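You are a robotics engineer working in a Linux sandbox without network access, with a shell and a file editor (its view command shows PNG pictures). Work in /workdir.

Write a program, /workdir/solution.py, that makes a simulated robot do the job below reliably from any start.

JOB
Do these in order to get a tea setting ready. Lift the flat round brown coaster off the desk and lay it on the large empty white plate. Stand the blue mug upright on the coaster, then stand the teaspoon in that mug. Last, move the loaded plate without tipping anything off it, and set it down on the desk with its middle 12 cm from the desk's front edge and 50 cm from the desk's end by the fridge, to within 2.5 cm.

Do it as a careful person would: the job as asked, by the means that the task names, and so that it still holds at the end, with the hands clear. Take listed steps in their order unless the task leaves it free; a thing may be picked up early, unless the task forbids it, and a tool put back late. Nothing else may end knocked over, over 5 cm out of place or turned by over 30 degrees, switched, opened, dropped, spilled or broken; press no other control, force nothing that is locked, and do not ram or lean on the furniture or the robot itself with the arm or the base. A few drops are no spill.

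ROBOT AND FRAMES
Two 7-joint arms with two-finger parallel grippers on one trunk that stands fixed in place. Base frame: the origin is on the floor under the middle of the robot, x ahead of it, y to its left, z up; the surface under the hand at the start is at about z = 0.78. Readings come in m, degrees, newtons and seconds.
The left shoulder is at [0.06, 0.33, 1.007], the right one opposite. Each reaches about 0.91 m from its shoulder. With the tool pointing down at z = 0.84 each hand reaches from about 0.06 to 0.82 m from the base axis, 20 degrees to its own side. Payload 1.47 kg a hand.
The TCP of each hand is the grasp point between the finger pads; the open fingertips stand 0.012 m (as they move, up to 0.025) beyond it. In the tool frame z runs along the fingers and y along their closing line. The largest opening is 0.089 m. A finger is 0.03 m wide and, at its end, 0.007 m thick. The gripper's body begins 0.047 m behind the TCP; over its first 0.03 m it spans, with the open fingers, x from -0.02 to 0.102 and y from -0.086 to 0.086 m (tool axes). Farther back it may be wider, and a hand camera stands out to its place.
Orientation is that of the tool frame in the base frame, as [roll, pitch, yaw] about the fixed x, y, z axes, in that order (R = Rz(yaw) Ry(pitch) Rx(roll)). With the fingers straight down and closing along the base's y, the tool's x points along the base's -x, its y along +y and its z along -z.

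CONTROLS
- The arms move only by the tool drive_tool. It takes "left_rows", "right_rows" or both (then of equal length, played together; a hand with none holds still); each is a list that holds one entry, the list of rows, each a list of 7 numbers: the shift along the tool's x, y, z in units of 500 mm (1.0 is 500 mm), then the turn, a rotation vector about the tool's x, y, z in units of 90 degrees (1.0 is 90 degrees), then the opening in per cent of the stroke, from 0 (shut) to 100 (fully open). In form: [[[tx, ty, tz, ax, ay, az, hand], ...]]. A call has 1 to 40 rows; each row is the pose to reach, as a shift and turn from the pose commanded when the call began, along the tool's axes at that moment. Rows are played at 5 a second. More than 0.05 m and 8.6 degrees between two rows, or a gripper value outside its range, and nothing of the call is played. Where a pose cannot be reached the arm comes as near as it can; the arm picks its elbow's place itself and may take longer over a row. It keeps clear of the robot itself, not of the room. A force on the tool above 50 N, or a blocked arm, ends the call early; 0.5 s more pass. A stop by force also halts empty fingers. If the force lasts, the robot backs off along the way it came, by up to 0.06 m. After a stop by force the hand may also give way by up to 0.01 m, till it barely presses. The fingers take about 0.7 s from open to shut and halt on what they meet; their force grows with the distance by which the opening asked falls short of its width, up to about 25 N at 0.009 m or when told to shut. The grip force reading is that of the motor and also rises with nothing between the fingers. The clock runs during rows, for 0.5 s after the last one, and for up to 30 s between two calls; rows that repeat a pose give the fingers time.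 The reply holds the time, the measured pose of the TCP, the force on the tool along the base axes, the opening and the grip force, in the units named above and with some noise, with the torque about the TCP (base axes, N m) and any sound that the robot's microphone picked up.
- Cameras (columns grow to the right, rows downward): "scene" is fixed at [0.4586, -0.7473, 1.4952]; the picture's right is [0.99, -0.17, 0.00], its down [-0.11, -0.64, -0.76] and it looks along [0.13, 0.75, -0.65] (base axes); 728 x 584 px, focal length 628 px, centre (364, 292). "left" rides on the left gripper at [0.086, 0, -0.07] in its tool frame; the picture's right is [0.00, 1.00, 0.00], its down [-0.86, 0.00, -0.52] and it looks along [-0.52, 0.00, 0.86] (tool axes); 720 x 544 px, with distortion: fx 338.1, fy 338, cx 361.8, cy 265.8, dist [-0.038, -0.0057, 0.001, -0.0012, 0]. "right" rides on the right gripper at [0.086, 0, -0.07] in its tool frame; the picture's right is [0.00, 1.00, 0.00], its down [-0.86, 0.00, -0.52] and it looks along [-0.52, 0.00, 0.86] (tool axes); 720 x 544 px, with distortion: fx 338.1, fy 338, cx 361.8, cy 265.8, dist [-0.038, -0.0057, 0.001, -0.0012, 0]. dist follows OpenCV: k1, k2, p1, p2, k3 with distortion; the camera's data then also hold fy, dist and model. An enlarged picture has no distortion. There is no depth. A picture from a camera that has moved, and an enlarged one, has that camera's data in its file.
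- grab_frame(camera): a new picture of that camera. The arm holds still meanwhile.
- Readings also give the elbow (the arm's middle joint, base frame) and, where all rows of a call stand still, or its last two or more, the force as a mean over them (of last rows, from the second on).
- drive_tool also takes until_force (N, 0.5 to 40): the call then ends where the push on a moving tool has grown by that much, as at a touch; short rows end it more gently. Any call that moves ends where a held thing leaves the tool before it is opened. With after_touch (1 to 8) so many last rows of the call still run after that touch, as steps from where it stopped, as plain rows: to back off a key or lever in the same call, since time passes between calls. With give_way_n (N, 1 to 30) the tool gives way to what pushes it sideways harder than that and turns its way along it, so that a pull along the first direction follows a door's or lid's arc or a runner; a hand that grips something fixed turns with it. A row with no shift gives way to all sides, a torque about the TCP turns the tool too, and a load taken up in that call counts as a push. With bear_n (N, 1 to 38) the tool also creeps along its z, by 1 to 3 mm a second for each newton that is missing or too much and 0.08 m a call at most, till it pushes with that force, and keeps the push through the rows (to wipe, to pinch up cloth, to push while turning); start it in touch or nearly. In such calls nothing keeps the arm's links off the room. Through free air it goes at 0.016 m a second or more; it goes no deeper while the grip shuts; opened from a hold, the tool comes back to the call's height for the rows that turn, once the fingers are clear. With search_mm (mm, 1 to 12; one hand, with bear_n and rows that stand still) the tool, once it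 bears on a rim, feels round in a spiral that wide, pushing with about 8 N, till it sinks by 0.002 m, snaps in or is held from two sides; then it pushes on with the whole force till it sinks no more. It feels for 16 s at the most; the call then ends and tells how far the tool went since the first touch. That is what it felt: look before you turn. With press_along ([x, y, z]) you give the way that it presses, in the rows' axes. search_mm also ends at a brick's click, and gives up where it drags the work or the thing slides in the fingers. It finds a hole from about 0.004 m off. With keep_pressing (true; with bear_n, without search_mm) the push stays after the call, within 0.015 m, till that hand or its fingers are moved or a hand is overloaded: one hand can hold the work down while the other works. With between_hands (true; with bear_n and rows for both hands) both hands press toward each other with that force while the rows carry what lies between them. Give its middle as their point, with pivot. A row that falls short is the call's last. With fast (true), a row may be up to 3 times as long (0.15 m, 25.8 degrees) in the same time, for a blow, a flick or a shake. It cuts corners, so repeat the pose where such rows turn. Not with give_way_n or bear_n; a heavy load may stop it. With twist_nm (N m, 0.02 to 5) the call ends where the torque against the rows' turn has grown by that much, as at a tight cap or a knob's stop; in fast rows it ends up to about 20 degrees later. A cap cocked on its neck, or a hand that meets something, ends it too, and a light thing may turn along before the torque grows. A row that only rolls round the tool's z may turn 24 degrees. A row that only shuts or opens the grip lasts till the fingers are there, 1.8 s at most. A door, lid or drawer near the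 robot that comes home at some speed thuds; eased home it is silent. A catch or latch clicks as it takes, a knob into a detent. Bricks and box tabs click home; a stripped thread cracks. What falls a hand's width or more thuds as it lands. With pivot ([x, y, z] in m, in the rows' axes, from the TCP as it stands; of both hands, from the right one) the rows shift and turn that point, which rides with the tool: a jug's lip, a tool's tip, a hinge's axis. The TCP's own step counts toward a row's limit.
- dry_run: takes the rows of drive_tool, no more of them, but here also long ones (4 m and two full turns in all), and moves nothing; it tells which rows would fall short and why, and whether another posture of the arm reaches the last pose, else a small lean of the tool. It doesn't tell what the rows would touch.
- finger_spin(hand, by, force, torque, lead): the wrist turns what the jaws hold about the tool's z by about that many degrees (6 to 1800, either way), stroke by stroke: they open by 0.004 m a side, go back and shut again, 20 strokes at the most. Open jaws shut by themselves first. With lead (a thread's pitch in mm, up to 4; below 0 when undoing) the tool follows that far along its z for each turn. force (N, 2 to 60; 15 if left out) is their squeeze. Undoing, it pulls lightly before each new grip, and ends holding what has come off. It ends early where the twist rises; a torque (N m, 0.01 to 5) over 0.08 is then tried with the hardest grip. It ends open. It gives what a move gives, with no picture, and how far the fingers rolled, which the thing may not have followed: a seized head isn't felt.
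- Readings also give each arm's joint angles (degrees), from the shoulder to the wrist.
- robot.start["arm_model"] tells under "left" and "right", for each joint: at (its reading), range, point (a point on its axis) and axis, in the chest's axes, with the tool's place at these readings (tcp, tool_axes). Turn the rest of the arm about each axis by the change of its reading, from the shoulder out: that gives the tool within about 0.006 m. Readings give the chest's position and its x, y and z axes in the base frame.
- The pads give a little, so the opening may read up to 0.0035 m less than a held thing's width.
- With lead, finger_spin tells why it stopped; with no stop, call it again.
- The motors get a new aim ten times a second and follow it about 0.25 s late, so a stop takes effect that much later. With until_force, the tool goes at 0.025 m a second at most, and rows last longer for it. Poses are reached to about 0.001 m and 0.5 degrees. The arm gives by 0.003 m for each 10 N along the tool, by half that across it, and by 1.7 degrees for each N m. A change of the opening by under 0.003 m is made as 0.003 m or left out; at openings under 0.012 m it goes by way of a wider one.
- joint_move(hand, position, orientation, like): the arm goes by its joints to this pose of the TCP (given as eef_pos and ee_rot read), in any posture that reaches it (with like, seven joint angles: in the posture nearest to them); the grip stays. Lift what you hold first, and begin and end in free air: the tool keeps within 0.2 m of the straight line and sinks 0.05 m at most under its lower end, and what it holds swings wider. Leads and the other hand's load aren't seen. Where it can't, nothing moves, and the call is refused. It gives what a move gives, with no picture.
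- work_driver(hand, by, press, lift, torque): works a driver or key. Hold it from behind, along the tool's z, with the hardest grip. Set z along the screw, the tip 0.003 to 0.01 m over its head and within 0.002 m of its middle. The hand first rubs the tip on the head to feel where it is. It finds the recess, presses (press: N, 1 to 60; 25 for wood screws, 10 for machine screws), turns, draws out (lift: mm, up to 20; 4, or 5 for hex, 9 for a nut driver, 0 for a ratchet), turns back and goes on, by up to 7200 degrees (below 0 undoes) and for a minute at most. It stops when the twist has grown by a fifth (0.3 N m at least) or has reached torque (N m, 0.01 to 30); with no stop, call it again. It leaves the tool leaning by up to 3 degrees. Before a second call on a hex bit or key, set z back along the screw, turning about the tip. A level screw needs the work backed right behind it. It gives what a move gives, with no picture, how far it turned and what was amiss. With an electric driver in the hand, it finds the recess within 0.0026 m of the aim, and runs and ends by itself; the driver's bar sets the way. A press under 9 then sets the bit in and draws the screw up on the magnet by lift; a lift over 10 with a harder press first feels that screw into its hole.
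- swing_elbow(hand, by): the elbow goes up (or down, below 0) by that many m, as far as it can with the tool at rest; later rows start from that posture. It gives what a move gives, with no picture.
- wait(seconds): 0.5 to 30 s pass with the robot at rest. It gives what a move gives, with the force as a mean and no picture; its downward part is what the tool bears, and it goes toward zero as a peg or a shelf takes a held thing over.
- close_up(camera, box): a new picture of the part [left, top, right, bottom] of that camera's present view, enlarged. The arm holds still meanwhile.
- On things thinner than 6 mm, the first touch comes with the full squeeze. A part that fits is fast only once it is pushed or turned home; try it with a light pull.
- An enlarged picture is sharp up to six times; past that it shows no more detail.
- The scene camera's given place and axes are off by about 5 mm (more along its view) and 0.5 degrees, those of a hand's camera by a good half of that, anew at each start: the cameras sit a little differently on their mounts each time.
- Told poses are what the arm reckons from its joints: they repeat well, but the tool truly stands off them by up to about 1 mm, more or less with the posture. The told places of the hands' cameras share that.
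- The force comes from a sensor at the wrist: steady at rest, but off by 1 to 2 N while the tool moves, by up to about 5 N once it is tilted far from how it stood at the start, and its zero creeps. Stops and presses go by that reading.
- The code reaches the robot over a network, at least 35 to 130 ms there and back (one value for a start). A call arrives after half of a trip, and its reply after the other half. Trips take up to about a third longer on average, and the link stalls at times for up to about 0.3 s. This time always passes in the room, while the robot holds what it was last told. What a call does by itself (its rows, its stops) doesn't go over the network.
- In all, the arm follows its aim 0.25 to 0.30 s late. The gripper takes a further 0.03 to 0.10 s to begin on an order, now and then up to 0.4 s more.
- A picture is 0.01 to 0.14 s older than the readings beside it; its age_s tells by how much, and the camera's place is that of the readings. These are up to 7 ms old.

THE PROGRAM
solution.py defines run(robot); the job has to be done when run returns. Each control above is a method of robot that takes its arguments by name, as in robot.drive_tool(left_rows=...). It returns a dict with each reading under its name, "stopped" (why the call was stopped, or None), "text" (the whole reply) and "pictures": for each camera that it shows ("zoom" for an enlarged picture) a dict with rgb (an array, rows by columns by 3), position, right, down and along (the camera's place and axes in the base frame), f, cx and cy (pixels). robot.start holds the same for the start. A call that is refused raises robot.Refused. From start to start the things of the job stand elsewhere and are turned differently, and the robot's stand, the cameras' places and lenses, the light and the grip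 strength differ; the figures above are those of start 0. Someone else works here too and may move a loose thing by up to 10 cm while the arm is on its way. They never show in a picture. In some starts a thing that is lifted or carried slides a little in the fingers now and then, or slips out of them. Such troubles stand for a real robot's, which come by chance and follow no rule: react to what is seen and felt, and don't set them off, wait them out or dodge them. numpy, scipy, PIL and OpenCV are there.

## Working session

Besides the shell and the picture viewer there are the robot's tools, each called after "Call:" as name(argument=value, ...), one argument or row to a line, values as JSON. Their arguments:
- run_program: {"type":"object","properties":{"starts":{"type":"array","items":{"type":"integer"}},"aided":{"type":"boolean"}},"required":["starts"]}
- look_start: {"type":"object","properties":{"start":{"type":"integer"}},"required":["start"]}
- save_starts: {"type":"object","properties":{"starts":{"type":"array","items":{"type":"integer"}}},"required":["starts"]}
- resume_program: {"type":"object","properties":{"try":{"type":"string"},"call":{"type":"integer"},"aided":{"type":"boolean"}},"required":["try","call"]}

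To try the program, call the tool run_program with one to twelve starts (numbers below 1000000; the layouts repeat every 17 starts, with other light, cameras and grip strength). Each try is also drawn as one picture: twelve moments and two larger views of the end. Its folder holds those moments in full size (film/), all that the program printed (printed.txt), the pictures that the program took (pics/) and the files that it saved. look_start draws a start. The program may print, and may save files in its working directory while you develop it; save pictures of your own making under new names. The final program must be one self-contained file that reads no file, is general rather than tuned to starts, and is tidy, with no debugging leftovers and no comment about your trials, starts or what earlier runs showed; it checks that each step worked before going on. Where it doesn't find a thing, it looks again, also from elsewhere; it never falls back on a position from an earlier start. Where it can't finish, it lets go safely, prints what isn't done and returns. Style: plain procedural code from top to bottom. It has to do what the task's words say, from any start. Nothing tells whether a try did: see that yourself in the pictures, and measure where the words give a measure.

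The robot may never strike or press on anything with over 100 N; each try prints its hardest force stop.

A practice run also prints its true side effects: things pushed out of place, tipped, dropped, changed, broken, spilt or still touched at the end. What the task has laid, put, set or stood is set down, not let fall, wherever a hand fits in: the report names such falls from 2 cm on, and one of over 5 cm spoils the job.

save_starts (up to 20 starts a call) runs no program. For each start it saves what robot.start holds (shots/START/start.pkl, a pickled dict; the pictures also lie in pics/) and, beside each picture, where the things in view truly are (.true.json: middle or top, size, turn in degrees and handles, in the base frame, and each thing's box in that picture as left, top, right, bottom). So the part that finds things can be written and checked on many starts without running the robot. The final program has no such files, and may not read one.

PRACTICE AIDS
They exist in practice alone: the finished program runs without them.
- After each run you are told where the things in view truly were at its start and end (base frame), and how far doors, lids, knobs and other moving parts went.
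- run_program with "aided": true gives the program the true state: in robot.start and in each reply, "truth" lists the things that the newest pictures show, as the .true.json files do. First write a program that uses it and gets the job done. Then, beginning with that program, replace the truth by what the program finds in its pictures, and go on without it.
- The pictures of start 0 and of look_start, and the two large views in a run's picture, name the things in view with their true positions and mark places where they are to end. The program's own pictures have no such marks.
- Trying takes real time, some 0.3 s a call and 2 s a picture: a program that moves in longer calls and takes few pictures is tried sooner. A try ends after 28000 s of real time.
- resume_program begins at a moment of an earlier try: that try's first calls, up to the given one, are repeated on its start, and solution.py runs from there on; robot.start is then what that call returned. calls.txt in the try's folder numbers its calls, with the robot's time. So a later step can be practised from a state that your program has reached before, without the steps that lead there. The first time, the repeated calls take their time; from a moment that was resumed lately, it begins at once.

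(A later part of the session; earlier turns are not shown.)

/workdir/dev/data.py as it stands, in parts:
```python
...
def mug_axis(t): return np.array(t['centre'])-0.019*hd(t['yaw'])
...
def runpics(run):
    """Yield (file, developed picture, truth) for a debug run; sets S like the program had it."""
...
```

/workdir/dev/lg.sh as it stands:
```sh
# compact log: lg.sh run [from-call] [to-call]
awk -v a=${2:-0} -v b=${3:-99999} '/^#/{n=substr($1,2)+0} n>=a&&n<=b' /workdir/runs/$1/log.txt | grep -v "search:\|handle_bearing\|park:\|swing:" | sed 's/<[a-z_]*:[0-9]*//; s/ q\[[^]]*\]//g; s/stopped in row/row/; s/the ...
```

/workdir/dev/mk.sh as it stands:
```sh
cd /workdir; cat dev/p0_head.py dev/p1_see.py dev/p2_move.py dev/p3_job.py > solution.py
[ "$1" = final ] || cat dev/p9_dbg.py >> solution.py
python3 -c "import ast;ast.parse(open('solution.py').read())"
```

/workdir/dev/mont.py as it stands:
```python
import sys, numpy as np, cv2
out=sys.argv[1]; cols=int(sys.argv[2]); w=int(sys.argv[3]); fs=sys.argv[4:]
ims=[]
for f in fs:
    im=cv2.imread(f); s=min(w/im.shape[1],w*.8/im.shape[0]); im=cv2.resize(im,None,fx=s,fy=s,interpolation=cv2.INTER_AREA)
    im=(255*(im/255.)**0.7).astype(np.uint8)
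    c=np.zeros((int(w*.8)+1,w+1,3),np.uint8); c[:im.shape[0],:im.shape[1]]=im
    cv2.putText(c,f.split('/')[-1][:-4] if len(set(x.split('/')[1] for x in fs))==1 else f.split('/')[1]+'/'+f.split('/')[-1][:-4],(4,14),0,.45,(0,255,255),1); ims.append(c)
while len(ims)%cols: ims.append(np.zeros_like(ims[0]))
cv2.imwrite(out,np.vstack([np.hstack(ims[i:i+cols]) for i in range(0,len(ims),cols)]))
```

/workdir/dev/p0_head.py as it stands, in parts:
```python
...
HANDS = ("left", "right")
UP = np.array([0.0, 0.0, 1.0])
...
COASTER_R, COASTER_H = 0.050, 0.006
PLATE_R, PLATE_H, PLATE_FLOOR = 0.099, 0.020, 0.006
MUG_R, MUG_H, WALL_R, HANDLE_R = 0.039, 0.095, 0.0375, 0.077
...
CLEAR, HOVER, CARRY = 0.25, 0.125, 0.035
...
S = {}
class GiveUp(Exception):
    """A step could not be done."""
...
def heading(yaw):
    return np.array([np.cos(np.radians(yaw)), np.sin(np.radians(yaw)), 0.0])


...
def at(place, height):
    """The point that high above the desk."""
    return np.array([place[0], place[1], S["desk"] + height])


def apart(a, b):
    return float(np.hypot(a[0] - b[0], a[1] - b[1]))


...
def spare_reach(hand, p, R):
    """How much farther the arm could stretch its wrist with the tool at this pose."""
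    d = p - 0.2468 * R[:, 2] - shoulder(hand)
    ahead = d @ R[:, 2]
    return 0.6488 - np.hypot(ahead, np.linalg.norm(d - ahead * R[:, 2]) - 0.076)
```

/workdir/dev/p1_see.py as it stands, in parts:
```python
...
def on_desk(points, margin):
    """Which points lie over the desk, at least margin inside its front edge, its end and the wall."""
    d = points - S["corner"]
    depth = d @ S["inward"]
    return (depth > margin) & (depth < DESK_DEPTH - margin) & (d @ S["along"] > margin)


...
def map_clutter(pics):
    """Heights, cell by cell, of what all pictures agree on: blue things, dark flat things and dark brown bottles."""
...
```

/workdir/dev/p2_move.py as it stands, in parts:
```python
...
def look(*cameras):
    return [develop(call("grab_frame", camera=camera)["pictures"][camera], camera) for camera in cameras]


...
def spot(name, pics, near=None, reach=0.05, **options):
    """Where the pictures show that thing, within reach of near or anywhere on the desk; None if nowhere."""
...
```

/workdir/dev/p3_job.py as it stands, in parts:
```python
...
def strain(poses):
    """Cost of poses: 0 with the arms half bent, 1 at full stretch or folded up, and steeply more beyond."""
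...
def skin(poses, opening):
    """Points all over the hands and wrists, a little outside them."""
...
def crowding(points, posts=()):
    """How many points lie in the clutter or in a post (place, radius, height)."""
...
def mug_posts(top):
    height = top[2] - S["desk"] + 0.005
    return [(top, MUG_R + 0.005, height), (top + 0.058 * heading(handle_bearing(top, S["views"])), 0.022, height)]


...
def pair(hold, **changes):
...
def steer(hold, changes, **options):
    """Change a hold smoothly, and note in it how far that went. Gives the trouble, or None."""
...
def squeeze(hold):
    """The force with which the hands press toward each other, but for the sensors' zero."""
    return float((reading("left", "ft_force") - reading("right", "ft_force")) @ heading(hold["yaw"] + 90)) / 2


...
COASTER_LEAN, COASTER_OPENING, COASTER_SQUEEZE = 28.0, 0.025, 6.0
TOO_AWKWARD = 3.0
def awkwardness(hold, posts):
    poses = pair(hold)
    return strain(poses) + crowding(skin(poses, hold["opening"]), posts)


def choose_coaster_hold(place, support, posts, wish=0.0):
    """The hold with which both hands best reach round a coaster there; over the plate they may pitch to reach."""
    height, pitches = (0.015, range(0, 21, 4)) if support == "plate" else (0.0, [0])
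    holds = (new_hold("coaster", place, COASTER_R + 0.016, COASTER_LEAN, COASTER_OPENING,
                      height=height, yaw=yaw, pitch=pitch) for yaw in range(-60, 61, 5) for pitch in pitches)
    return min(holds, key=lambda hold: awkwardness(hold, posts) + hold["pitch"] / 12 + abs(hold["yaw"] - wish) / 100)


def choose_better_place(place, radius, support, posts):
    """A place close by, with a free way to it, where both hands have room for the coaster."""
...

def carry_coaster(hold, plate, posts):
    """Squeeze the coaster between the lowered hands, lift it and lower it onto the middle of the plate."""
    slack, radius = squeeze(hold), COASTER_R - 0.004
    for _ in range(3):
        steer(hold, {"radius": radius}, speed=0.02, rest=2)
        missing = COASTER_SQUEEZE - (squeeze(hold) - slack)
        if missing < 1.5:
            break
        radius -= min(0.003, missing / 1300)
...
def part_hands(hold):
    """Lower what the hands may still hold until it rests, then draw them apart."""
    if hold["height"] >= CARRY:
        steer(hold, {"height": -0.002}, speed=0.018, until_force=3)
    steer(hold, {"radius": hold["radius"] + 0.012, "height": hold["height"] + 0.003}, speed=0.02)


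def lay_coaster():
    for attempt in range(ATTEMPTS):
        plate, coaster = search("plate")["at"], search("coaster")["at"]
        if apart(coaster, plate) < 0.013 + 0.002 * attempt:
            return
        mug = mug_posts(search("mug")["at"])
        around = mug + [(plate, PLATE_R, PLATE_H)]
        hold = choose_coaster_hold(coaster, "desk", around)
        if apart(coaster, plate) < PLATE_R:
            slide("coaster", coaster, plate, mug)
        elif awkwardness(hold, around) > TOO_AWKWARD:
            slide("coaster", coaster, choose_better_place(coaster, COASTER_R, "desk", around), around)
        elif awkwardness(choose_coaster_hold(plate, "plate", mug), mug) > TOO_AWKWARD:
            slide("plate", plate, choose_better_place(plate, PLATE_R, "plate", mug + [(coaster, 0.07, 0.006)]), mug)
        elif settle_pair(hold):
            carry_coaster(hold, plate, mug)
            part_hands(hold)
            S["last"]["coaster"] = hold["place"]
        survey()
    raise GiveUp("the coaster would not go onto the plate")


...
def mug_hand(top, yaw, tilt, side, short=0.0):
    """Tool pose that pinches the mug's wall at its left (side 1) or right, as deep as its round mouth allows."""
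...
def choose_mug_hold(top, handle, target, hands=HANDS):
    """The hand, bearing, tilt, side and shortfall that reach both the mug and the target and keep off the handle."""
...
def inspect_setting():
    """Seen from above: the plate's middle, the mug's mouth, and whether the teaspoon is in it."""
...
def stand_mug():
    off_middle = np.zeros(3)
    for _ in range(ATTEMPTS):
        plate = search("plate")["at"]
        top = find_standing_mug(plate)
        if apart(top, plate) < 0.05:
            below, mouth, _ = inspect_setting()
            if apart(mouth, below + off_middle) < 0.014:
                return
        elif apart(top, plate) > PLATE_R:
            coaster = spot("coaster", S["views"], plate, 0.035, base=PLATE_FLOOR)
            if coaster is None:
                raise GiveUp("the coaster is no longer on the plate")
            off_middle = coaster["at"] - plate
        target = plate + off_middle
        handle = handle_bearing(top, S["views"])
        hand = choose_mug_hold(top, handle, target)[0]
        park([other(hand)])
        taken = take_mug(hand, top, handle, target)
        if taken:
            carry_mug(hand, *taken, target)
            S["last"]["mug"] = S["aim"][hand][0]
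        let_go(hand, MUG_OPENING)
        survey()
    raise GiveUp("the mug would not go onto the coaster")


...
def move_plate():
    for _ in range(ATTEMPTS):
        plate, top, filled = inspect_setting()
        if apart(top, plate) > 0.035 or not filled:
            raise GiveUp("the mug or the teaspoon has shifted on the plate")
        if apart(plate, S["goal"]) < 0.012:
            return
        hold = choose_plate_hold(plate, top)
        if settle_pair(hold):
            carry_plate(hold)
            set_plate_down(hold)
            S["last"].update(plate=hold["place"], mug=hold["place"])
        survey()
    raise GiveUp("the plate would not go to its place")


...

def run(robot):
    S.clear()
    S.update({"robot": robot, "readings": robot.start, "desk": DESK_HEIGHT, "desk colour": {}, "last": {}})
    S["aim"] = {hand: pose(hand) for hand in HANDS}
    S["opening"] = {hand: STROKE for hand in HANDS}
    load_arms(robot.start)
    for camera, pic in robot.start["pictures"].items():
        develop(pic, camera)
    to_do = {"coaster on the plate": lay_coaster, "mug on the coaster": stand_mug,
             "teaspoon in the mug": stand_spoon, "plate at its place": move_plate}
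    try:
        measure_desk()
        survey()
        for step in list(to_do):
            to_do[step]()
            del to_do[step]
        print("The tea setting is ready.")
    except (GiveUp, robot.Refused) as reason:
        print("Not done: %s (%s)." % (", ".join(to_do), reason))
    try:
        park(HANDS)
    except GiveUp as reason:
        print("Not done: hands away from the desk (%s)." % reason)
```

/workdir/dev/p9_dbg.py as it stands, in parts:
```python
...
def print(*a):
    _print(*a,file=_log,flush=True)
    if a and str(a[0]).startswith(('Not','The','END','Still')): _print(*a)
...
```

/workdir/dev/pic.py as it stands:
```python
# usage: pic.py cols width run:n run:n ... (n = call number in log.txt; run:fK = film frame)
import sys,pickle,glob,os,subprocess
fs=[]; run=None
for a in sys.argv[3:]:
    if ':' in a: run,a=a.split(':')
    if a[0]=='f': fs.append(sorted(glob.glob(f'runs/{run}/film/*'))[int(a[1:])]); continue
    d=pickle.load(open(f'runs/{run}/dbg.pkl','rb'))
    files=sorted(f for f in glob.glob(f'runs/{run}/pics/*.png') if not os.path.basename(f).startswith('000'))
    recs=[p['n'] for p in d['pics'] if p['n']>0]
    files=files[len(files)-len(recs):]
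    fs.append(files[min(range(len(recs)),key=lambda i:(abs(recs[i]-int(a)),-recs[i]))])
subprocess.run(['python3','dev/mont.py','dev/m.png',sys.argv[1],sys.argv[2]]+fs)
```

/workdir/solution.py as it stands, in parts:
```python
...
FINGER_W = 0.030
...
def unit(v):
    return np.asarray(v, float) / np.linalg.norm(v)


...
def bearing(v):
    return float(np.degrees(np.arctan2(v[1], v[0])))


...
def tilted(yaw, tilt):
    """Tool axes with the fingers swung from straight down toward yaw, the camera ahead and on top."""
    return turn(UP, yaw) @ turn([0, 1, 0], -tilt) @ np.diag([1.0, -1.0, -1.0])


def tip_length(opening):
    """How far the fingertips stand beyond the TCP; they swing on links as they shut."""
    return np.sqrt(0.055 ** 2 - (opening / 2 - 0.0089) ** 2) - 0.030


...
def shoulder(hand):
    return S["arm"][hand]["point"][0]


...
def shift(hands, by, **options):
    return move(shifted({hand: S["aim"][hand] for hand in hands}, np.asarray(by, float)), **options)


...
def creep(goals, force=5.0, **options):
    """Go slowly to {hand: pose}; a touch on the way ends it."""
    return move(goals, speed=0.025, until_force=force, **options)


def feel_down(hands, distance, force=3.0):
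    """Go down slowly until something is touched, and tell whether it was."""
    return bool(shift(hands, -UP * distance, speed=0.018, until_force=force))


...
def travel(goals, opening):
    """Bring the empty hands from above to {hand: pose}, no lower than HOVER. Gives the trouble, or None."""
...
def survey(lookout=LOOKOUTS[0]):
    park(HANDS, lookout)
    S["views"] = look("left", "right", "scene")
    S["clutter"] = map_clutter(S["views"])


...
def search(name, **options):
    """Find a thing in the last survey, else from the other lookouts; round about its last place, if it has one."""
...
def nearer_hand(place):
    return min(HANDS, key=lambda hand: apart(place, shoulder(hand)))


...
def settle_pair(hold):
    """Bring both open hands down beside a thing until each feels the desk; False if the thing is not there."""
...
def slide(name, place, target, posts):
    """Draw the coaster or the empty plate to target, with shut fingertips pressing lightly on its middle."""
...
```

```bash
cd /workdir; cat > dev/edlib.py <<'EOF'
def sub(s,a,b):
    assert s.count(a)==1,(s.count(a),a); return s.replace(a,b)
def between(s,a,b,new):
    i=s.index(a); j=s.index(b,i) if b else len(s); return s[:i]+new+s[j:]
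EOF
cat > /tmp/ed.py <<'EOF'
exec(open('dev/edlib.py').read())
s=open('dev/p3_job.py').read()
s=between(s,'def carry_coaster','def lay_coaster','''def squeeze_coaster(hold):
    """Bring the lowered hands together until they press on the coaster, and tell whether they do."""
    hold["slack"], radius = squeeze(hold), COASTER_R - 0.004
    for _ in range(3):
        steer(hold, {"radius": radius}, speed=0.02, rest=2)
        missing = COASTER_SQUEEZE - (squeeze(hold) - hold["slack"])
        if missing < 1.5:
            return True
        radius -= min(0.003, missing / 1300)
    return False


def lower_coaster(hold):
    steer(hold, {"height": -0.002}, speed=0.018, until_force=3)


def carry_coaster(hold, plate, posts):
    """Lift the squeezed coaster and lower it onto the middle of the plate, and tell whether it rests there."""
    for _ in range(5):
        if hold["height"] < CARRY and steer(hold, {"height": CARRY}, speed=0.04, rest=2):
            return False
        end = choose_coaster_hold(plate, "plate", posts, hold["yaw"])
        way = [pair(hold, place=hold["place"] + s * (plate - hold["place"]),
                    yaw=hold["yaw"] + s * (end["yaw"] - hold["yaw"])) for s in np.linspace(0.1, 0.9, 9)]
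        over = {key: end[key] for key in ("place", "yaw", "pitch")}
        low = {"height": CARRY + COASTER_R * np.sin(np.radians(end["pitch"])) / 2}
        blocked = any(crowding(skin(poses, COASTER_OPENING), posts) for poses in way)
        for changes in [{"height": HOVER}, over, low] if blocked else [{**over, **low}]:
            if squeeze(hold) - hold["slack"] < 1.5 or steer(hold, changes, speed=0.1, spin=20, rest=2):
                return False
        seen = spot("plate", look(*HANDS), plate, 0.12)
        if seen is None or apart(seen["at"], plate) < 0.004:
            lower_coaster(hold)
            seen = spot("plate", look(*HANDS), plate, 0.12)
            if seen is None or apart(seen["at"], plate) < 0.012:
                return True
        plate = S["last"]["plate"] = seen["at"]
    return False


''')
s=sub(s,'''            carry_coaster(hold, plate, mug)
            part_hands(hold)
''','''            if squeeze_coaster(hold) and not carry_coaster(hold, plate, mug):
                lower_coaster(hold)
            steer(hold, {"radius": hold["radius"] + 0.012, "height": hold["height"] + 0.003}, speed=0.02)
''')
s=sub(s,'''            if coaster is None:
                raise GiveUp("the coaster is no longer on the plate")
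            off_middle = coaster["at"] - plate
''','''            off_middle = coaster["at"] - plate if coaster else off_middle
''')
s=sub(s,'''        plate, top, filled = inspect_setting()
        if apart(top, plate) > 0.035 or not filled:
            raise GiveUp("the mug or the teaspoon has shifted on the plate")
        if apart(plate, S["goal"]) < 0.012:''','''        plate, top, _ = inspect_setting()
        if apart(plate, S["goal"]) < 0.012:''')
s=sub(s,'''def run(robot):''','''def check_setting():
    plate, top, filled = inspect_setting()
    if apart(top, plate) > 0.035 or not filled:
        raise GiveUp("the mug or the teaspoon has shifted on the way")


def run(robot):''')
s=sub(s,'''    to_do = {"coaster on the plate": lay_coaster, "mug on the coaster": stand_mug,
             "teaspoon in the mug": stand_spoon, "plate at its place": move_plate}''','''    to_do = {"coaster on the plate": lay_coaster, "mug on the coaster": stand_mug, "teaspoon in the mug": stand_spoon,
             "plate at its place": move_plate, "setting whole at the end": check_setting}''')
open('dev/p3_job.py','w').write(s)
EOF
python3 /tmp/ed.py; sh dev/mk.sh final; cat > dev/t19.py <<'EOF'
for f in('p0_head','p1_see','p2_move','p3_job','data'): exec(open(f'dev/{f}.py').read())
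import time
rng=np.random.default_rng(0)
for run in sorted(glob.glob('runs/01[789]_*'),key=lambda r:int(r.split('start')[1])):
    run=os.path.basename(run)
    R=list(runpics(run)); S['views']=[r[2]() for r in R[1:4]]; T=R[3][3]; S['clutter']=map_clutter(S['views'])
    c=np.array(T['coaster']['centre']); pl=np.array(T['side plate']['centre']); m=at(mug_axis(T['mug']),MUG_H)
    mug=mug_posts(m); around=mug+[(pl,PLATE_R,PLATE_H)]
    f=lambda p,sup,posts: awkwardness(choose_coaster_hold(p,sup,posts),posts)
    out='%s C %.1f P %.1f |'%(run,f(c,'desk',around),f(pl,'plate',mug))
    for a in range(0,360,45):
        q=c+0.09*heading(a)
        if apart(q,pl)<0.155 or apart(q,m)<0.1 or not on_desk(q,0.05): continue
        w=f(q,'desk',around)
        if w>TOO_AWKWARD:
            t0=time.time(); b=choose_better_place(q,COASTER_R,'desk',around); out+=' c%d:%.0f>%.1f(%.1fs)'%(a,w,f(b,'desk',around),time.time()-t0)
    for a in range(0,360,45):
        q=pl+0.09*heading(a)
        if apart(q,c)<0.155 or apart(q,m)<0.15 or not on_desk(q,0.1): continue
        w=f(q,'plate',mug)
        if w>TOO_AWKWARD:
            t0=time.time(); b=choose_better_place(q,PLATE_R,'plate',mug+[(c,0.07,0.006)]); out+=' p%d:%.0f>%.1f(%.1fs)'%(a,w,f(b,'plate',mug),time.time()-t0)
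    hb=T['mug']['yaw']
    for a in range(0,360,45):
        q=m+0.09*heading(a)
        if not on_desk(q,0.04): continue
        hand,yaw,tilt,side,short=choose_mug_hold(q,hb,pl); sp=spare_reach(hand,*mug_hand(q+UP*0.02,yaw,tilt,side,short))
        if sp<0.003: out+=' m%d:%.0f'%(a,sp*1000)
    print(out)
EOF
python3 dev/t19.py
```

```text
017_start0 C 0.0 P 0.0 | m270:2
019_start1 C 0.0 P 0.0 | c0:8>0.1(0.3s) c45:23>0.0(0.3s) c90:17>0.0(0.3s)
018_start2 C 0.0 P 0.0 |
018_start3 C 0.0 P 0.0 |
018_start4 C 0.0 P 0.0 |
018_start5 C 0.0 P 0.0 |
018_start6 C 0.0 P 0.0 |
017_start7 C 0.0 P 0.2 | c0:20>0.3(0.3s) c45:16>0.2(0.3s) p0:40>0.0(1.4s) p270:5>0.1(1.5s) p315:20>0.4(1.5s) m0:-60 m45:-24 m315:-48
018_start8 C 0.0 P 0.0 |
019_start9 C 0.1 P 0.0 | c0:35>0.0(0.3s) c45:37>0.0(0.3s) c90:16>0.3(0.3s) c315:6>0.0(0.3s)
019_start10 C 0.0 P 0.0 |
019_start11 C 0.0 P 0.0 |
017_start12 C 0.0 P 0.4 | p270:4>0.3(1.5s)
017_start13 C 0.0 P 0.0 |
019_start14 C 0.0 P 0.0 | m45:2 m315:-20
019_start15 C 0.0 P 0.0 | m0:-13
019_start16 C 0.0 P 0.0 | c45:3>0.0(0.3s) c90:7>0.0(0.3s)
```

```bash
cd /workdir; sh dev/mk.sh; cat >> solution.py <<'EOF'

_lay=lay_coaster
def lay_coaster():
    global spot
    plate, coaster = search("plate")["at"], search("coaster")["at"]
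    mug = mug_posts(search("mug")["at"]); around = mug + [(plate, PLATE_R, PLATE_H)]
    slide("coaster", coaster, coaster+np.array([-0.07,-0.03,0]), around); survey()
    slide("plate", plate, plate+np.array([-0.06,-0.04,0]), mug); survey()
    plate, coaster = search("plate")["at"], search("coaster")["at"]
    hold = choose_coaster_hold(coaster, "desk", mug + [(plate, PLATE_R, PLATE_H)])
    if settle_pair(hold) and squeeze_coaster(hold):
        steer(hold,{"height":CARRY+0.01},speed=0.04)
        steer(hold,{"place":at(plate+np.array([-0.045,0.01,0]),0),"yaw":0.0},speed=0.1)
        lower_coaster(hold)
        steer(hold, {"radius": hold["radius"] + 0.012, "height": hold["height"] + 0.003}, speed=0.02)
        S["last"]["coaster"]=hold["place"]
    survey()
    _lay()
    raise GiveUp("experiment over")
EOF
```

```text
(no output)
```

Call:
run_program(
  starts=[7,5],
  aided=true,
)

```text
start 7: the program crashed; ended at 63 s after 33 calls; force stops 0; side effects: coaster was dragged, not carried; picture: runs/020_start7/film.png
truly, at the start (base frame, m): coaster middle [0.673, 0.167, 0.783], turned 167.0 degrees; side plate middle [0.795, -0.017, 0.79], turned -179.0 degrees; mug middle [0.934, 0.175, 0.827], turned 90.0 degrees; teaspoon middle [0.492, -0.273, 0.787], turned 41.0 degrees; desk top fridge end top [0.74, 0.26, 0.78], turned -90.0 degrees
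truly, at the end (base frame, m): coaster middle [0.612, 0.141, 0.783], turned 167.0 degrees; side plate middle [0.792, -0.019, 0.79], turned -179.0 degrees; mug middle [0.934, 0.175, 0.827], turned 90.0 degrees; teaspoon middle [0.492, -0.273, 0.787], turned 41.0 degrees; desk top fridge end top [0.74, 0.26, 0.78], turned -90.0 degrees; green rag middle [0.503, 0.559, 0.787], its own corners [[0.396, 0.631, 0.783], [0.399, 0.616, 0.79], [0.576, 0.65, 0.79], [0.575, 0.653, 0.783]], 53% lying open; lid middle [0.78, -0.5, 0.978], turned -82.0 degrees
truly, parts that move: wide desk drawer slides from 0 (shut) to 340 (open) mm: 0 at the start, 0 to 0 on the way, 0 at the end; chair seat turns from 0 (shut) to 360 (open) degrees: 0 at the start, 0 to 0 on the way, 0 at the end; top desk drawer slides from 0 (shut) to 340 (open) mm: 0 at the start, 0 to 0 on the way, 0 at the end
END calls 33 t 62.2
Traceback (most recent call last):
  File "solution.py", line 1296, in run
    try: _run(robot)
         ~~~~^^^^^^^
  File "solution.py", line 1225, in run
    to_do[step]()
    ~~~~~~~~~~~^^
  File "solution.py", line 1309, in lay_coaster
    hold = choose_coaster_hold(coaster, "desk", mug + [(plate, PLATE_R, PLATE_H)])
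  File "solution.py", line 1291, in g
    r=f(*a,**k); print('   choose',name,{k:np.round(v,3).tolist() for k,v in r.items()} if isinstance(r,dict) else r); return r
                                           ~~~~~~~~^^^^^
numpy._core._exceptions._UFuncNoLoopError: ufunc 'multiply' did not contain a loop with signature matching types (dtype('<U7'), dtype('float64')) -> None

start 5: the program crashed; ended at 58 s after 33 calls; force stops 0; side effects: coaster was dragged, not carried; picture: runs/020_start5/film.png
truly, at the start (base frame, m): coaster middle [0.575, 0.21, 0.783], turned 61.0 degrees; side plate middle [0.576, -0.081, 0.79], turned 2.0 degrees; mug middle [0.803, 0.191, 0.827], turned -158.0 degrees; teaspoon middle [0.445, -0.272, 0.787], turned 31.0 degrees; desk top fridge end top [0.69, 0.21, 0.78], turned -90.0 degrees; green rag middle [0.453, 0.509, 0.787], its own corners [[0.346, 0.581, 0.783], [0.349, 0.566, 0.79], [0.526, 0.6, 0.79], [0.525, 0.603, 0.783]], 53% lying open
truly, at the end (base frame, m): coaster middle [0.512, 0.183, 0.783], turned 61.0 degrees; side plate middle [0.574, -0.083, 0.79], turned 2.0 degrees; mug middle [0.803, 0.191, 0.827], turned -158.0 degrees; teaspoon middle [0.445, -0.272, 0.787], turned 31.0 degrees; desk top fridge end top [0.69, 0.21, 0.78], turned -90.0 degrees; green rag middle [0.453, 0.509, 0.787], its own corners [[0.346, 0.581, 0.783], [0.349, 0.566, 0.79], [0.526, 0.6, 0.79], [0.525, 0.603, 0.783]], 53% lying open; plum drink bottle middle [0.73, -0.55, 0.881], turned -82.0 degrees
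truly, parts that move: chair seat turns from 0 (shut) to 360 (open) degrees: 0 at the start, 0 to 0 on the way, 0 at the end
END calls 33 t 57.5
Traceback (most recent call last):
  File "solution.py", line 1296, in run
    try: _run(robot)
         ~~~~^^^^^^^
  File "solution.py", line 1225, in run
    to_do[step]()
    ~~~~~~~~~~~^^
  File "solution.py", line 1309, in lay_coaster
    hold = choose_coaster_hold(coaster, "desk", mug + [(plate, PLATE_R, PLATE_H)])
  File "solution.py", line 1291, in g
    r=f(*a,**k); print('   choose',name,{k:np.round(v,3).tolist() for k,v in r.items()} if isinstance(r,dict) else r); return r
                                           ~~~~~~~~^^^^^
numpy._core._exceptions._UFuncNoLoopError: ufunc 'multiply' did not contain a loop with signature matching types (dtype('<U7'), dtype('float64')) -> None
```

```bash
cd /workdir; sed -i 's/{k:np.round(v,3).tolist() for k,v in r.items()}/{k:np.round(v,3).tolist() for k,v in r.items() if k not in("name","lean","opening","left","right","radius")}/' dev/p9_dbg.py; W=200 sh dev/lg.sh 020_start5 8 28;  W=200 sh dev/lg.sh 020_start7 18 28
```

```text
#11 t16 travel:573 l p[0.5840 0.2065 0.9321] F[0.1 0.1 0.2] o0.0000 
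   see coaster slide:830 l #12 [0.577 0.206] 1.00 err [2 -4]
#13 t21 slide:831 l p[0.5848 0.2045 0.8371] F[0.3 0.0 0.3] o0.0000 
#14 t24 feel_down:530 l p[0.5853 0.2038 0.8135] F[0.0 0.1 0.8] o0.0000 STOP row 10 (left hand): touch
      T coaster [0.514, 0.184, 0.783] 61.0 tilt 0 [0.78, 0.786]
#15 t28 slide:832 l p[0.5156 0.1766 0.8136] F[2.1 1.0 5.2] o0.0000 
      T coaster [0.512, 0.183, 0.783] 61.0 tilt 0 [0.78, 0.786]
#16 t31 rise:549 l p[0.5135 0.1764 1.0283] F[0.1 0.0 -0.1] o0.0000 
#23 t39 travel:573 r p[0.5837 -0.0768 0.9325] F[-0.3 -0.3 0.0] o0.0000 
   see plate slide:830 r #24 [0.578 -0.080] 0.80 err [2 1]
#25 t45 slide:831 r p[0.5856 -0.0763 0.8375] F[0.1 0.1 -0.2] o0.0000 
#26 t48 feel_down:530 r p[0.5862 -0.0760 0.8132] F[0.0 0.0 0.6] o0.0000 STOP row 10 (right hand): touch
      T side plate [0.574, -0.083, 0.79] 2.0 tilt 0 [0.78, 0.8]
#27 t52 slide:832 r p[0.5262 -0.1158 0.8132] F[2.5 1.9 4.9] o0.0000 
#28 t54 rise:549 r p[0.5237 -0.1170 1.0260] F[0.1 -0.1 -0.2] o0.0000 
#23 t43 travel:573 r p[0.7893 -0.0175 0.9333] F[0.3 -0.1 -1.1] o0.0000 
   see plate slide:830 r #24 [0.793 -0.018] 0.93 err [-2 -1]
#25 t49 slide:831 r p[0.7869 -0.0202 0.8383] F[-0.1 -0.1 -0.5] o0.0000 
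#26 t52 feel_down:530 r p[0.7873 -0.0198 0.8141] F[0.5 0.1 -0.2] o0.0000 STOP row 11 (right hand): touch
      T side plate [0.793, -0.018, 0.79] -179.0 tilt 0 [0.78, 0.8]
#27 t56 slide:832 r p[0.7322 -0.0564 0.8138] F[2.8 1.7 4.9] o0.0000 
#28 t58 rise:549 r p[0.7290 -0.0578 1.0238] F[0.2 0.0 -0.9] o0.0000 
```

```bash
cd /workdir; tail -n 18 solution.py > /tmp/exp.py; cat > /tmp/ed.py <<'EOF'
exec(open('dev/edlib.py').read())
s=open('dev/p3_job.py').read()
s=between(s,'def slide','def squeeze_coaster','''def slide(name, place, target, posts):
    """Draw the coaster by its middle, or the empty plate by its slope, to target under the shut fingertips."""
    hand, way = nearer_hand(place), at(target, 0) - at(place, 0)
    tip, lead = np.array([-FINGER_W / 2, 0, tip_length(0)]), 0.06 * unit(way) * (name == "plate")

    def cost(R):
        poses = [{hand: (at(there + lead, 0.006) - R @ tip, R)} for there in (place, target)]
        return sum(strain(p) + crowding(skin(p, 0), posts) for p in poses)

    R = min((tilted(bearing(place - shoulder(hand)) + off, tilt) for tilt in (15, 30, 45, 55) for off in (0, -30, 30)),
            key=cost)
    if travel({hand: (at(place + lead, HOVER) - R @ tip, R)}, 0):
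        return
    seen = spot(name, look(hand), place)
    if seen and not creep({hand: (at(seen["at"] + lead, 0.03) - R @ tip, R)}) and feel_down([hand], 0.029):
        shift([hand], way + 0.006 * unit(way), speed=0.03, bear_n=6, press_along=(-R[2]).tolist())
        S["last"][name] = target


''')
open('dev/p3_job.py','w').write(s)
EOF
python3 /tmp/ed.py; sh dev/mk.sh; cat /tmp/exp.py | head -3; sed -i 's/    raise GiveUp("experiment over")//' /tmp/exp.py; cat /tmp/exp.py >> solution.py; tail -n 22 solution.py
```

```text
_lay=lay_coaster
def lay_coaster():
    global spot
    try: _run(robot)
    finally:
        _pk.dump({'pics':_D['pics'],'arm_model':robot.start['arm_model'],'S':{k:S.get(k) for k in('desk','desk colour','corner','inward','along','goal','arm')}},open('dbg.pkl','wb'))
        print('END calls',_D['n'],'t',S['readings']['time_s'])
_lay=lay_coaster
def lay_coaster():
    global spot
    plate, coaster = search("plate")["at"], search("coaster")["at"]
    mug = mug_posts(search("mug")["at"]); around = mug + [(plate, PLATE_R, PLATE_H)]
    slide("coaster", coaster, coaster+np.array([-0.07,-0.03,0]), around); survey()
    slide("plate", plate, plate+np.array([-0.06,-0.04,0]), mug); survey()
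    plate, coaster = search("plate")["at"], search("coaster")["at"]
    hold = choose_coaster_hold(coaster, "desk", mug + [(plate, PLATE_R, PLATE_H)])
    if settle_pair(hold) and squeeze_coaster(hold):
        steer(hold,{"height":CARRY+0.01},speed=0.04)
        steer(hold,{"place":at(plate+np.array([-0.045,0.01,0]),0),"yaw":0.0},speed=0.1)
        lower_coaster(hold)
        steer(hold, {"radius": hold["radius"] + 0.012, "height": hold["height"] + 0.003}, speed=0.02)
        S["last"]["coaster"]=hold["place"]
    survey()
    _lay()
```

Call:
run_program(
  starts=[5],
  aided=true,
)

```text
start 5: the program ran to its end; ended at 271 s after 217 calls; force stops 0; side effects: mug tipped; picture: runs/021_start5/film.png
truly, at the start (base frame, m): coaster middle [0.575, 0.21, 0.783], turned 61.0 degrees; side plate middle [0.576, -0.081, 0.79], turned 2.0 degrees; mug middle [0.803, 0.191, 0.827], turned -158.0 degrees; teaspoon middle [0.445, -0.272, 0.787], turned 31.0 degrees; desk top fridge end top [0.69, 0.21, 0.78], turned -90.0 degrees; green rag middle [0.453, 0.509, 0.787], its own corners [[0.346, 0.581, 0.783], [0.349, 0.566, 0.79], [0.526, 0.6, 0.79], [0.525, 0.603, 0.783]], 53% lying open
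truly, at the end (base frame, m): coaster middle [0.497, -0.146, 0.789], turned 58.0 degrees; side plate middle [0.493, -0.146, 0.79], turned -3.0 degrees; mug middle [0.563, -0.046, 0.82], turned 146.0 degrees; teaspoon middle [0.445, -0.273, 0.787], turned 30.0 degrees; desk top fridge end top [0.69, 0.21, 0.78], turned -90.0 degrees; green rag middle [0.453, 0.509, 0.787], its own corners [[0.346, 0.581, 0.783], [0.349, 0.566, 0.79], [0.526, 0.6, 0.79], [0.525, 0.603, 0.783]], 53% lying open; plum drink bottle middle [0.73, -0.55, 0.881], turned -82.0 degrees
truly, parts that move: chair seat turns from 0 (shut) to 360 (open) degrees: 0 at the start, 0 to 0 on the way, 0 at the end
Not done: mug on the coaster, teaspoon in the mug, plate at its place, setting whole at the end (the mug would not go onto the coaster).
END calls 217 t 270.8
```

```bash
cd /workdir; W=200 sh dev/lg.sh 021_start5 24 125 | grep -v "rise:\|swing:"
```

```text
#24 t41 slide:831 r p[0.5362 -0.1094 0.8372] F[0.1 0.0 0.1] o0.0000 
#25 t44 feel_down:530 r p[0.5358 -0.1095 0.8133] F[-0.1 -0.1 0.5] o0.0000 STOP row 11 (right hand): touch
      T side plate [0.527, -0.115, 0.79] 1.0 tilt 0 [0.78, 0.8]
#26 t48 slide:832 r p[0.4740 -0.1503 0.8131] F[2.9 1.4 4.8] o0.0000 
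      T side plate [0.523, -0.117, 0.79] 1.0 tilt 0 [0.78, 0.8]
   choose choose_coaster_hold {'place': [0.519, 0.193, 0.78], 'height': 0.0, 'yaw': 0, 'splay': 0.0, 'pitch': 0}
#35 t62 travel:573 l p[0.5193 0.2595 0.9334] F[-0.1 0.1 0.2] o0.0248 r p[0.5187 0.1269 0.9327] F[0.0 -0.1 0.1] o0.0248 
   see coaster locate:753 lr #37 [0.518 0.193] 1.00 err [1 -2]
#38 t67 settle_pair:766 l p[0.5187 0.2598 0.8529] F[-0.1 0.3 0.2] o0.0248 r p[0.5181 0.1267 0.8532] F[-0.1 0.0 0.0] o0.0248 
   see coaster locate:753 lr #40 [0.519 0.193] 0.95 err [2 -2]
#41 t69 settle_pair:766 l p[0.5194 0.2597 0.8246] F[-0.2 0.1 0.3] o0.0248 r p[0.5186 0.1263 0.8241] F[-0.1 -0.1 0.1] o0.0248 
#42 t71 feel_down:530 l p[0.5195 0.2591 0.8109] F[-0.1 0.1 0.4] o0.0248 STOP row 7 (left hand): touch
#43 t73 feel_down:530 r p[0.5189 0.1260 0.8101] F[0.0 -0.3 0.7] o0.0248 STOP row 7 (right hand): touch
   see coaster locate:753 lr #45 [0.520 0.192] 0.80 err [3 -3]
      T coaster [0.518, 0.193, 0.783] 62.0 tilt 0 [0.78, 0.786]
#46 t76 squeeze_coaster:840 l p[0.5190 0.2420 0.8112] F[-0.7 3.9 0.3] o0.0255 r p[0.5204 0.1440 0.8103] F[-0.4 -4.1 1.3] o0.0253 
#47 t77 squeeze_coaster:840 l p[0.5194 0.2417 0.8113] F[-1.2 6.1 0.4] o0.0260 r p[0.5209 0.1445 0.8104] F[-0.5 -6.2 2.0] o0.0255 
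      T coaster [0.518, 0.193, 0.827] 62.0 tilt 1 [0.823, 0.831]
#48 t79 lay_coaster:1310 l p[0.5189 0.2411 0.8554] F[-0.7 5.9 0.0] o0.0260 r p[0.5206 0.1442 0.8535] F[0.4 -5.8 -0.2] o0.0255 
      T coaster [0.476, -0.105, 0.827] 62.0 tilt 0 [0.824, 0.83]
#49 t84 lay_coaster:1311 l p[0.4777 -0.0568 0.8553] F[-0.8 6.1 -0.1] o0.0260 r p[0.4785 -0.1537 0.8548] F[0.3 -5.9 0.2] o0.0255 
      T coaster [0.476, -0.106, 0.799] 62.0 tilt 7 [0.787, 0.811]
#50 t87 lower_coaster:849 l p[0.4780 -0.0570 0.8273] F[-0.5 1.6 0.3] o0.0253 r p[0.4790 -0.1551 0.8260] F[0.0 -1.3 0.1] o0.0248 STOP row 12 (left hand): touch
      T coaster [0.479, -0.106, 0.795] 62.0 tilt 7 [0.784, 0.806]
#51 t88 lay_coaster:1313 l p[0.4780 -0.0449 0.8306] F[-0.2 -0.6 1.3] o0.0248 r p[0.4781 -0.1668 0.8291] F[0.1 0.0 0.0] o0.0248 
   choose choose_coaster_hold {'place': [0.48, -0.104, 0.78], 'height': 0.0, 'yaw': 60, 'splay': 0.0, 'pitch': 0}
#60 t104 travel:573 r p[0.4881 -0.1006 0.9328] F[-0.3 0.0 0.2] o0.0000 
   see coaster slide:830 r #61 [0.481 -0.105] 0.81 err [2 1]
#62 t110 slide:831 r p[0.4883 -0.1011 0.8376] F[0.0 0.1 -0.1] o0.0000 
#63 t112 feel_down:530 r p[0.4890 -0.1010 0.8251] F[0.4 0.2 0.5] o0.0000 STOP row 7 (right hand): touch
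      T coaster [0.526, -0.118, 0.789] 62.0 tilt 0 [0.786, 0.792]
#64 t115 slide:832 r p[0.5380 -0.1138 0.8192] F[-1.7 1.2 4.5] o0.0000 
   see coaster stand_mug:1031 lrs #70 [0.527 -0.117] 1.00 err [1 1]
   choose choose_mug_hold ('left', -9.903714331877367, 35, 1, 0.0)
   choose choose_mug_hold ('left', -9.903714331877367, 35, 1, 0.0)
#72 t125 travel:573 l p[0.7105 0.2164 0.9828] F[0.0 -0.2 -0.1] o0.0357 
   see mug take_mug:951 l #73 [0.822 0.194] 0.82 err [1 -4]
   choose choose_mug_hold ('left', -10.088506091949725, 35, 1, 0.0)
#74 t128 take_mug:961 l p[0.8211 0.2276 0.9301] F[-0.2 -0.4 0.1] o0.0357 
   see mug take_mug:951 l #75 [0.822 0.195] 0.82 err [2 -3]
#76 t130 take_mug:963 l p[0.8221 0.2282 0.9146] F[0.1 -0.1 0.2] o0.0357 
   see mug take_mug:951 l #77 [0.822 0.194] 0.82 err [1 -4]
#78 t133 take_mug:963 l p[0.8220 0.2279 0.8813] F[-0.1 -0.2 0.3] o0.0357 
   see mug take_mug:966 lr #80 [0.820 0.196] 0.83 err [-1 -2]
      T mug [0.805, 0.186, 0.828] -155.0 tilt 1 [0.78, 0.876]
#81 t135 grip:520 l p[0.8222 0.2278 0.8817] F[-1.2 1.6 2.0] o0.0103 
      T mug [0.799, 0.19, 0.839] -163.0 tilt 8 [0.784, 0.895]
#82 t137 take_mug:970 l p[0.8140 0.2285 0.9155] F[-0.1 0.0 -2.8] o0.0039 
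   choose choose_mug_turn -33.641497263876886
   see plate carry_mug:979 r #83 [0.523 -0.114] 0.90 err [0 3]
      T coaster [0.497, -0.146, 0.789] 58.0 tilt 0 [0.786, 0.792]
      T side plate [0.493, -0.146, 0.79] -3.0 tilt 0 [0.78, 0.8]
      T mug [0.567, -0.055, 0.823] 152.0 tilt 63 [0.745, 0.902]
      T teaspoon [0.445, -0.273, 0.787] 30.0 tilt 5 [0.779, 0.795]
#84 t142 carry_mug:981 l p[0.5478 -0.0866 0.9150] F[-0.1 -0.2 -0.2] o0.0000 STOP row 23 (left hand): the held thing left the tool; the commanded pose is now the measured one
      T mug [0.57, -0.051, 0.826] 155.0 tilt 57 [0.745, 0.906]
#85 t144 grip:520 l p[0.5480 -0.0865 0.9149] F[-0.3 -0.2 0.0] o0.0361 
      T mug [0.563, -0.046, 0.82] 146.0 tilt 65 [0.738, 0.902]
   see mug find_standing_mug:1005 lrs #97 [0.511 -0.064] 0.71 err [-68 -7]
   choose choose_mug_hold ('right', 30.569465347517102, 20, 1, 0.0)
   choose choose_mug_hold ('right', 30.569465347517102, 20, 1, 0.0)
#101 t161 travel:573 r p[0.4104 -0.1239 0.9948] F[0.1 0.0 -0.5] o0.0357 
   see mug take_mug:951 r #102 NONE
#103 t163 grip:520 r p[0.4104 -0.1239 0.9949] F[0.0 0.1 -0.1] o0.0357 
   see mug find_standing_mug:1005 lrs #115 [0.511 -0.064] 0.72 err [-67 -8]
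   choose choose_mug_hold ('right', 30.48730670822504, 20, 1, 0.0)
   choose choose_mug_hold ('right', 30.48730670822504, 20, 1, 0.0)
#119 t178 travel:573 r p[0.4108 -0.1242 0.9947] F[0.1 0.2 -0.1] o0.0361 
   see mug take_mug:951 r #120 NONE
#121 t179 grip:520 r p[0.4109 -0.1242 0.9950] F[0.0 0.2 -0.1] o0.0361 
```

View /workdir/runs/021_start5/film.png

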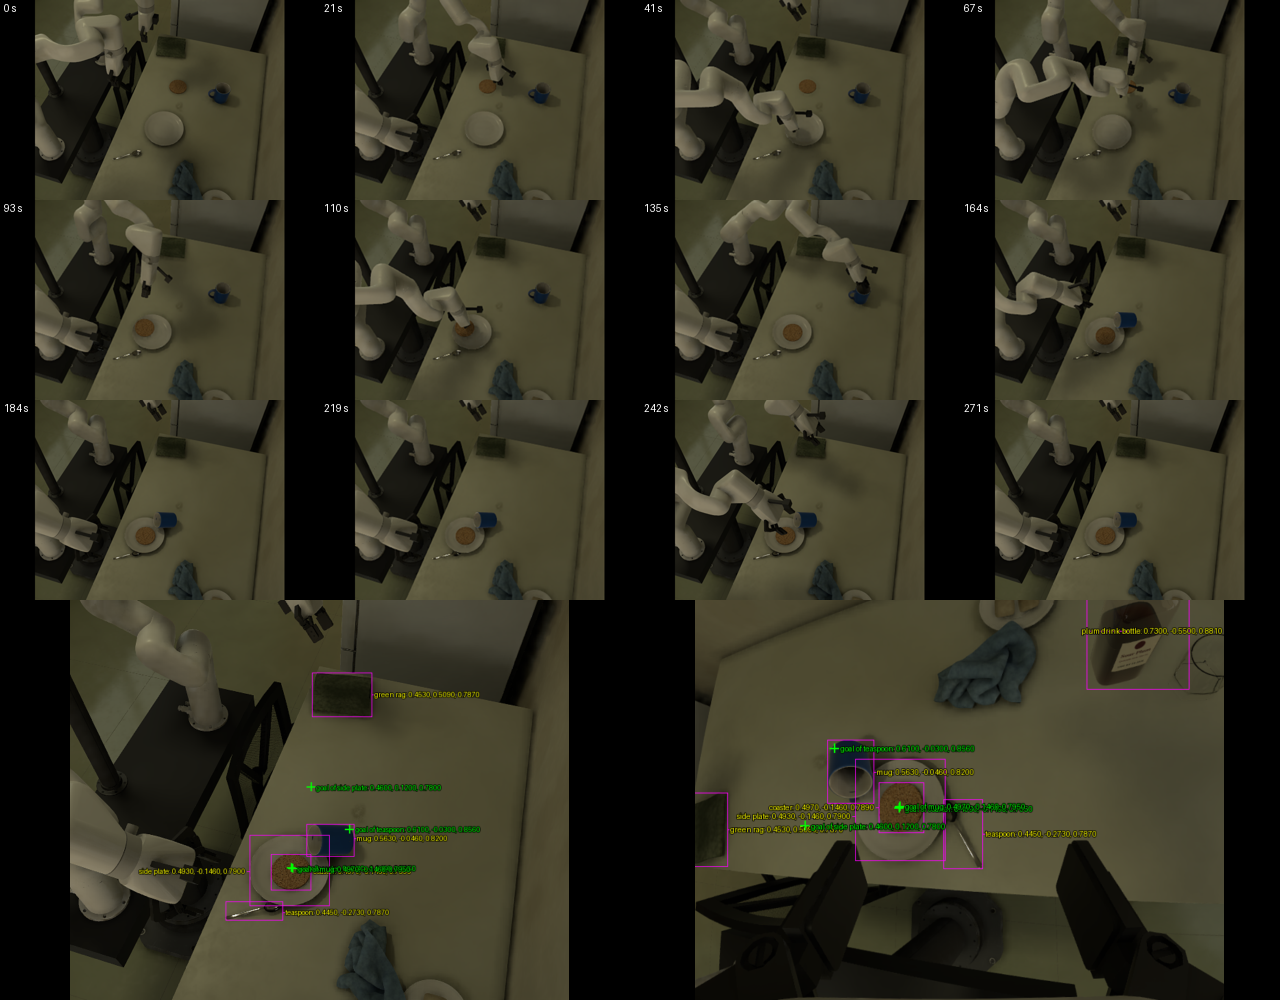

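```bash
cd /workdir; cat > dev/t20.py <<'EOF'
import glob,re,sys
for run in sorted(sum((glob.glob('runs/%s_*'%a) for a in sys.argv[1:]),[])):
    L=open(run+'/log.txt').read().split('\n')
    for i,l in enumerate(L):
        if re.match(r'#\d+ t\d+ grip:\d+<take_mug',l):
            ch=[x for x in L[:i] if 'choose_mug_hold' in x][-1].split('hold')[1]
            ch=re.sub(r'(\.\d)\d+',r'\1',ch)
            o=re.search(r' o(\S+)',l).group(1); F=re.search(r'F\[(.*?)\]',l).group(1)
            j=next(k for k in range(i+1,len(L)) if L[k].startswith('#'))
            T=[x for x in L[i:j] if 'T mug' in x]
            o2=re.search(r' o(\S+)',L[j]).group(1); F2=re.search(r'F\[(.*?)\]',L[j]).group(1)
            print(run[5:],ch,'grip',o,F,'| lift',o2,F2,T[-1].split('] ',1)[1] if T else '')
EOF
python3 dev/t20.py 016 017 018 019 021; sed -n '/^#81 /,/^#82 /p' runs/021_start5/log.txt | cut -c1-250
```

```text
016_start0  ('left', 3.1, 60, 1, 0.0) grip 0.0081 0.5 0.1 1.9 | lift 0.0076 0.1 0.1 -2.9 -162.0 tilt 2 [0.81, 0.91]
016_start12  ('left', -5.8, 20, 1, 0.0) grip 0.0088 -0.2 -0.8 1.7 | lift 0.0088 -0.3 -0.6 -4.0 -5.0 tilt 1 [0.813, 0.911]
016_start13  ('left', -14.4, 20, -1, 0.0) grip 0.0091 0.7 -0.6 0.6 | lift 0.0089 0.5 -0.1 -2.9 5.0 tilt 5 [0.809, 0.915]
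016_start2  ('left', -1.4, 50, -1, 0.0) grip 0.0092 0.5 0.6 0.5 | lift 0.0092 0.0 0.7 -2.5 19.0 tilt 0 [0.814, 0.91]
016_start3  ('left', -9.4, 20, 1, 0.0) grip 0.0091 0.1 -0.7 0.3 | lift 0.0091 -0.3 0.1 -2.9 -7.0 tilt 1 [0.813, 0.91]
016_start7  ('left', -25.9, 60, -1, 0.0) grip 0.0088 -0.6 -1.6 0.7 | lift 0.0080 0.1 -0.4 -3.0 88.0 tilt 3 [0.81, 0.911]
017_start0  ('left', 3.1, 60, 1, 0.0) grip 0.0084 0.3 1.1 1.0 | lift 0.0000 0.0 0.3 0.2 -163.0 tilt 0 [0.78, 0.875]
017_start0  ('left', -11.1, 60, 1, 0.0) grip 0.0076 0.1 -0.8 2.2 | lift 0.0073 0.1 0.0 -3.2 -168.0 tilt 3 [0.808, 0.909]
017_start12  ('left', -12.8, 20, 1, 0.0) grip 0.0096 1.5 -1.7 1.0 | lift 0.0096 -0.3 -0.3 -4.3 -5.0 tilt 1 [0.813, 0.911]
017_start13  ('left', -14.3, 20, -1, 0.0) grip 0.0091 1.0 -0.4 1.6 | lift 0.0091 0.3 0.2 -2.5 7.0 tilt 1 [0.814, 0.911]
017_start7  ('left', -25.9, 60, -1, 0.0) grip 0.0084 -1.1 -0.3 1.9 | lift 0.0080 0.0 -0.5 -2.9 84.0 tilt 1 [0.812, 0.91]
018_start2  ('left', -1.4, 50, -1, 0.0) grip 0.0092 0.7 0.4 1.2 | lift 0.0092 0.0 0.7 -2.6 21.0 tilt 1 [0.813, 0.909]
018_start3  ('left', -12.6, 20, 1, 0.0) grip 0.0091 -0.3 0.3 0.2 | lift 0.0091 0.1 0.0 -2.5 -11.0 tilt 1 [0.814, 0.91]
018_start4  ('left', -9.9, 20, 1, 0.0) grip 0.0092 0.3 0.0 -0.5 | lift 0.0092 0.0 -0.4 -3.7 -135.0 tilt 0 [0.813, 0.909]
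018_start5  ('left', -10.1, 35, 1, 0.0) grip 0.0103 0.3 1.3 0.0 | lift 0.0092 0.0 0.0 -3.0 -158.0 tilt 4 [0.808, 0.911]
018_start6  ('left', -9.2, 20, -1, 0.0) grip 0.0092 -0.7 -1.0 0.5 | lift 0.0092 0.1 -0.2 -2.5 41.0 tilt 1 [0.814, 0.911]
018_start8  ('left', -4.2, 60, 1, 0.0) grip 0.0086 -1.0 3.3 1.6 | lift 0.0083 -1.2 1.3 -2.2 -151.0 tilt 1 [0.812, 0.91]
019_start1  ('left', -20.9, 20, 1, 0.0) grip 0.0099 0.1 1.3 0.6 | lift 0.0099 0.2 -0.3 -3.0 144.0 tilt 0 [0.815, 0.911]
019_start10  ('left', -17.5, 35, 1, 0.0) grip 0.0095 -0.1 -0.3 0.0 | lift 0.0095 -0.3 -0.2 -3.4 -122.0 tilt 0 [0.814, 0.91]
019_start11  ('left', 2.4, 20, 1, 0.0) grip 0.0092 0.1 0.8 1.0 | lift 0.0092 0.0 -0.1 -3.2 -131.0 tilt 2 [0.813, 0.912]
019_start14  ('left', -10.2, 60, 1, 0.0) grip 0.0086 -0.8 -1.9 1.1 | lift 0.0086 -0.8 -1.0 -2.1 -7.0 tilt 1 [0.813, 0.911]
019_start15  ('right', 22.1, 50, -1, 0.0) grip 0.0099 0.5 -1.9 0.1 | lift 0.0099 0.2 -0.1 -3.6 163.0 tilt 1 [0.813, 0.909]
019_start16  ('left', -24.5, 20, -1, 0.0) grip 0.0092 1.0 0.8 2.1 | lift 0.0092 0.2 0.1 -2.7 20.0 tilt 2 [0.813, 0.912]
019_start9  ('left', -16.4, 20, -1, 0.0) grip 0.0092 1.8 -0.1 0.5 | lift 0.0092 0.4 0.0 -3.4 86.0 tilt 1 [0.813, 0.91]
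021_start5  ('left', -10.0, 35, 1, 0.0) grip 0.0103 -1.2 1.6 2.0 | lift 0.0039 -0.1 0.0 -2.8 -163.0 tilt 8 [0.784, 0.895]
#81 t135 grip:520<take_mug:969 l p[0.8222 0.2278 0.8817] F[-1.2 1.6 2.0] o0.0103 q[6 44 2 82 1 19 -4] 
      T mug [0.799, 0.19, 0.839] -163.0 tilt 8 [0.784, 0.895]
#82 t137 take_mug:970<stand_mug:1037 l p[0.8140 0.2285 0.9155] F[-0.1 0.0 -2.8] o0.0039 q[6 40 2 84 1 22 -4] 
```

```bash
cd /workdir; python3 dev/pic.py 3 440 021_start5:77 021_start5:79 021_start5:80 021_start5:83 018_start5:45 018_start5:49
```

```text
(no output)
```

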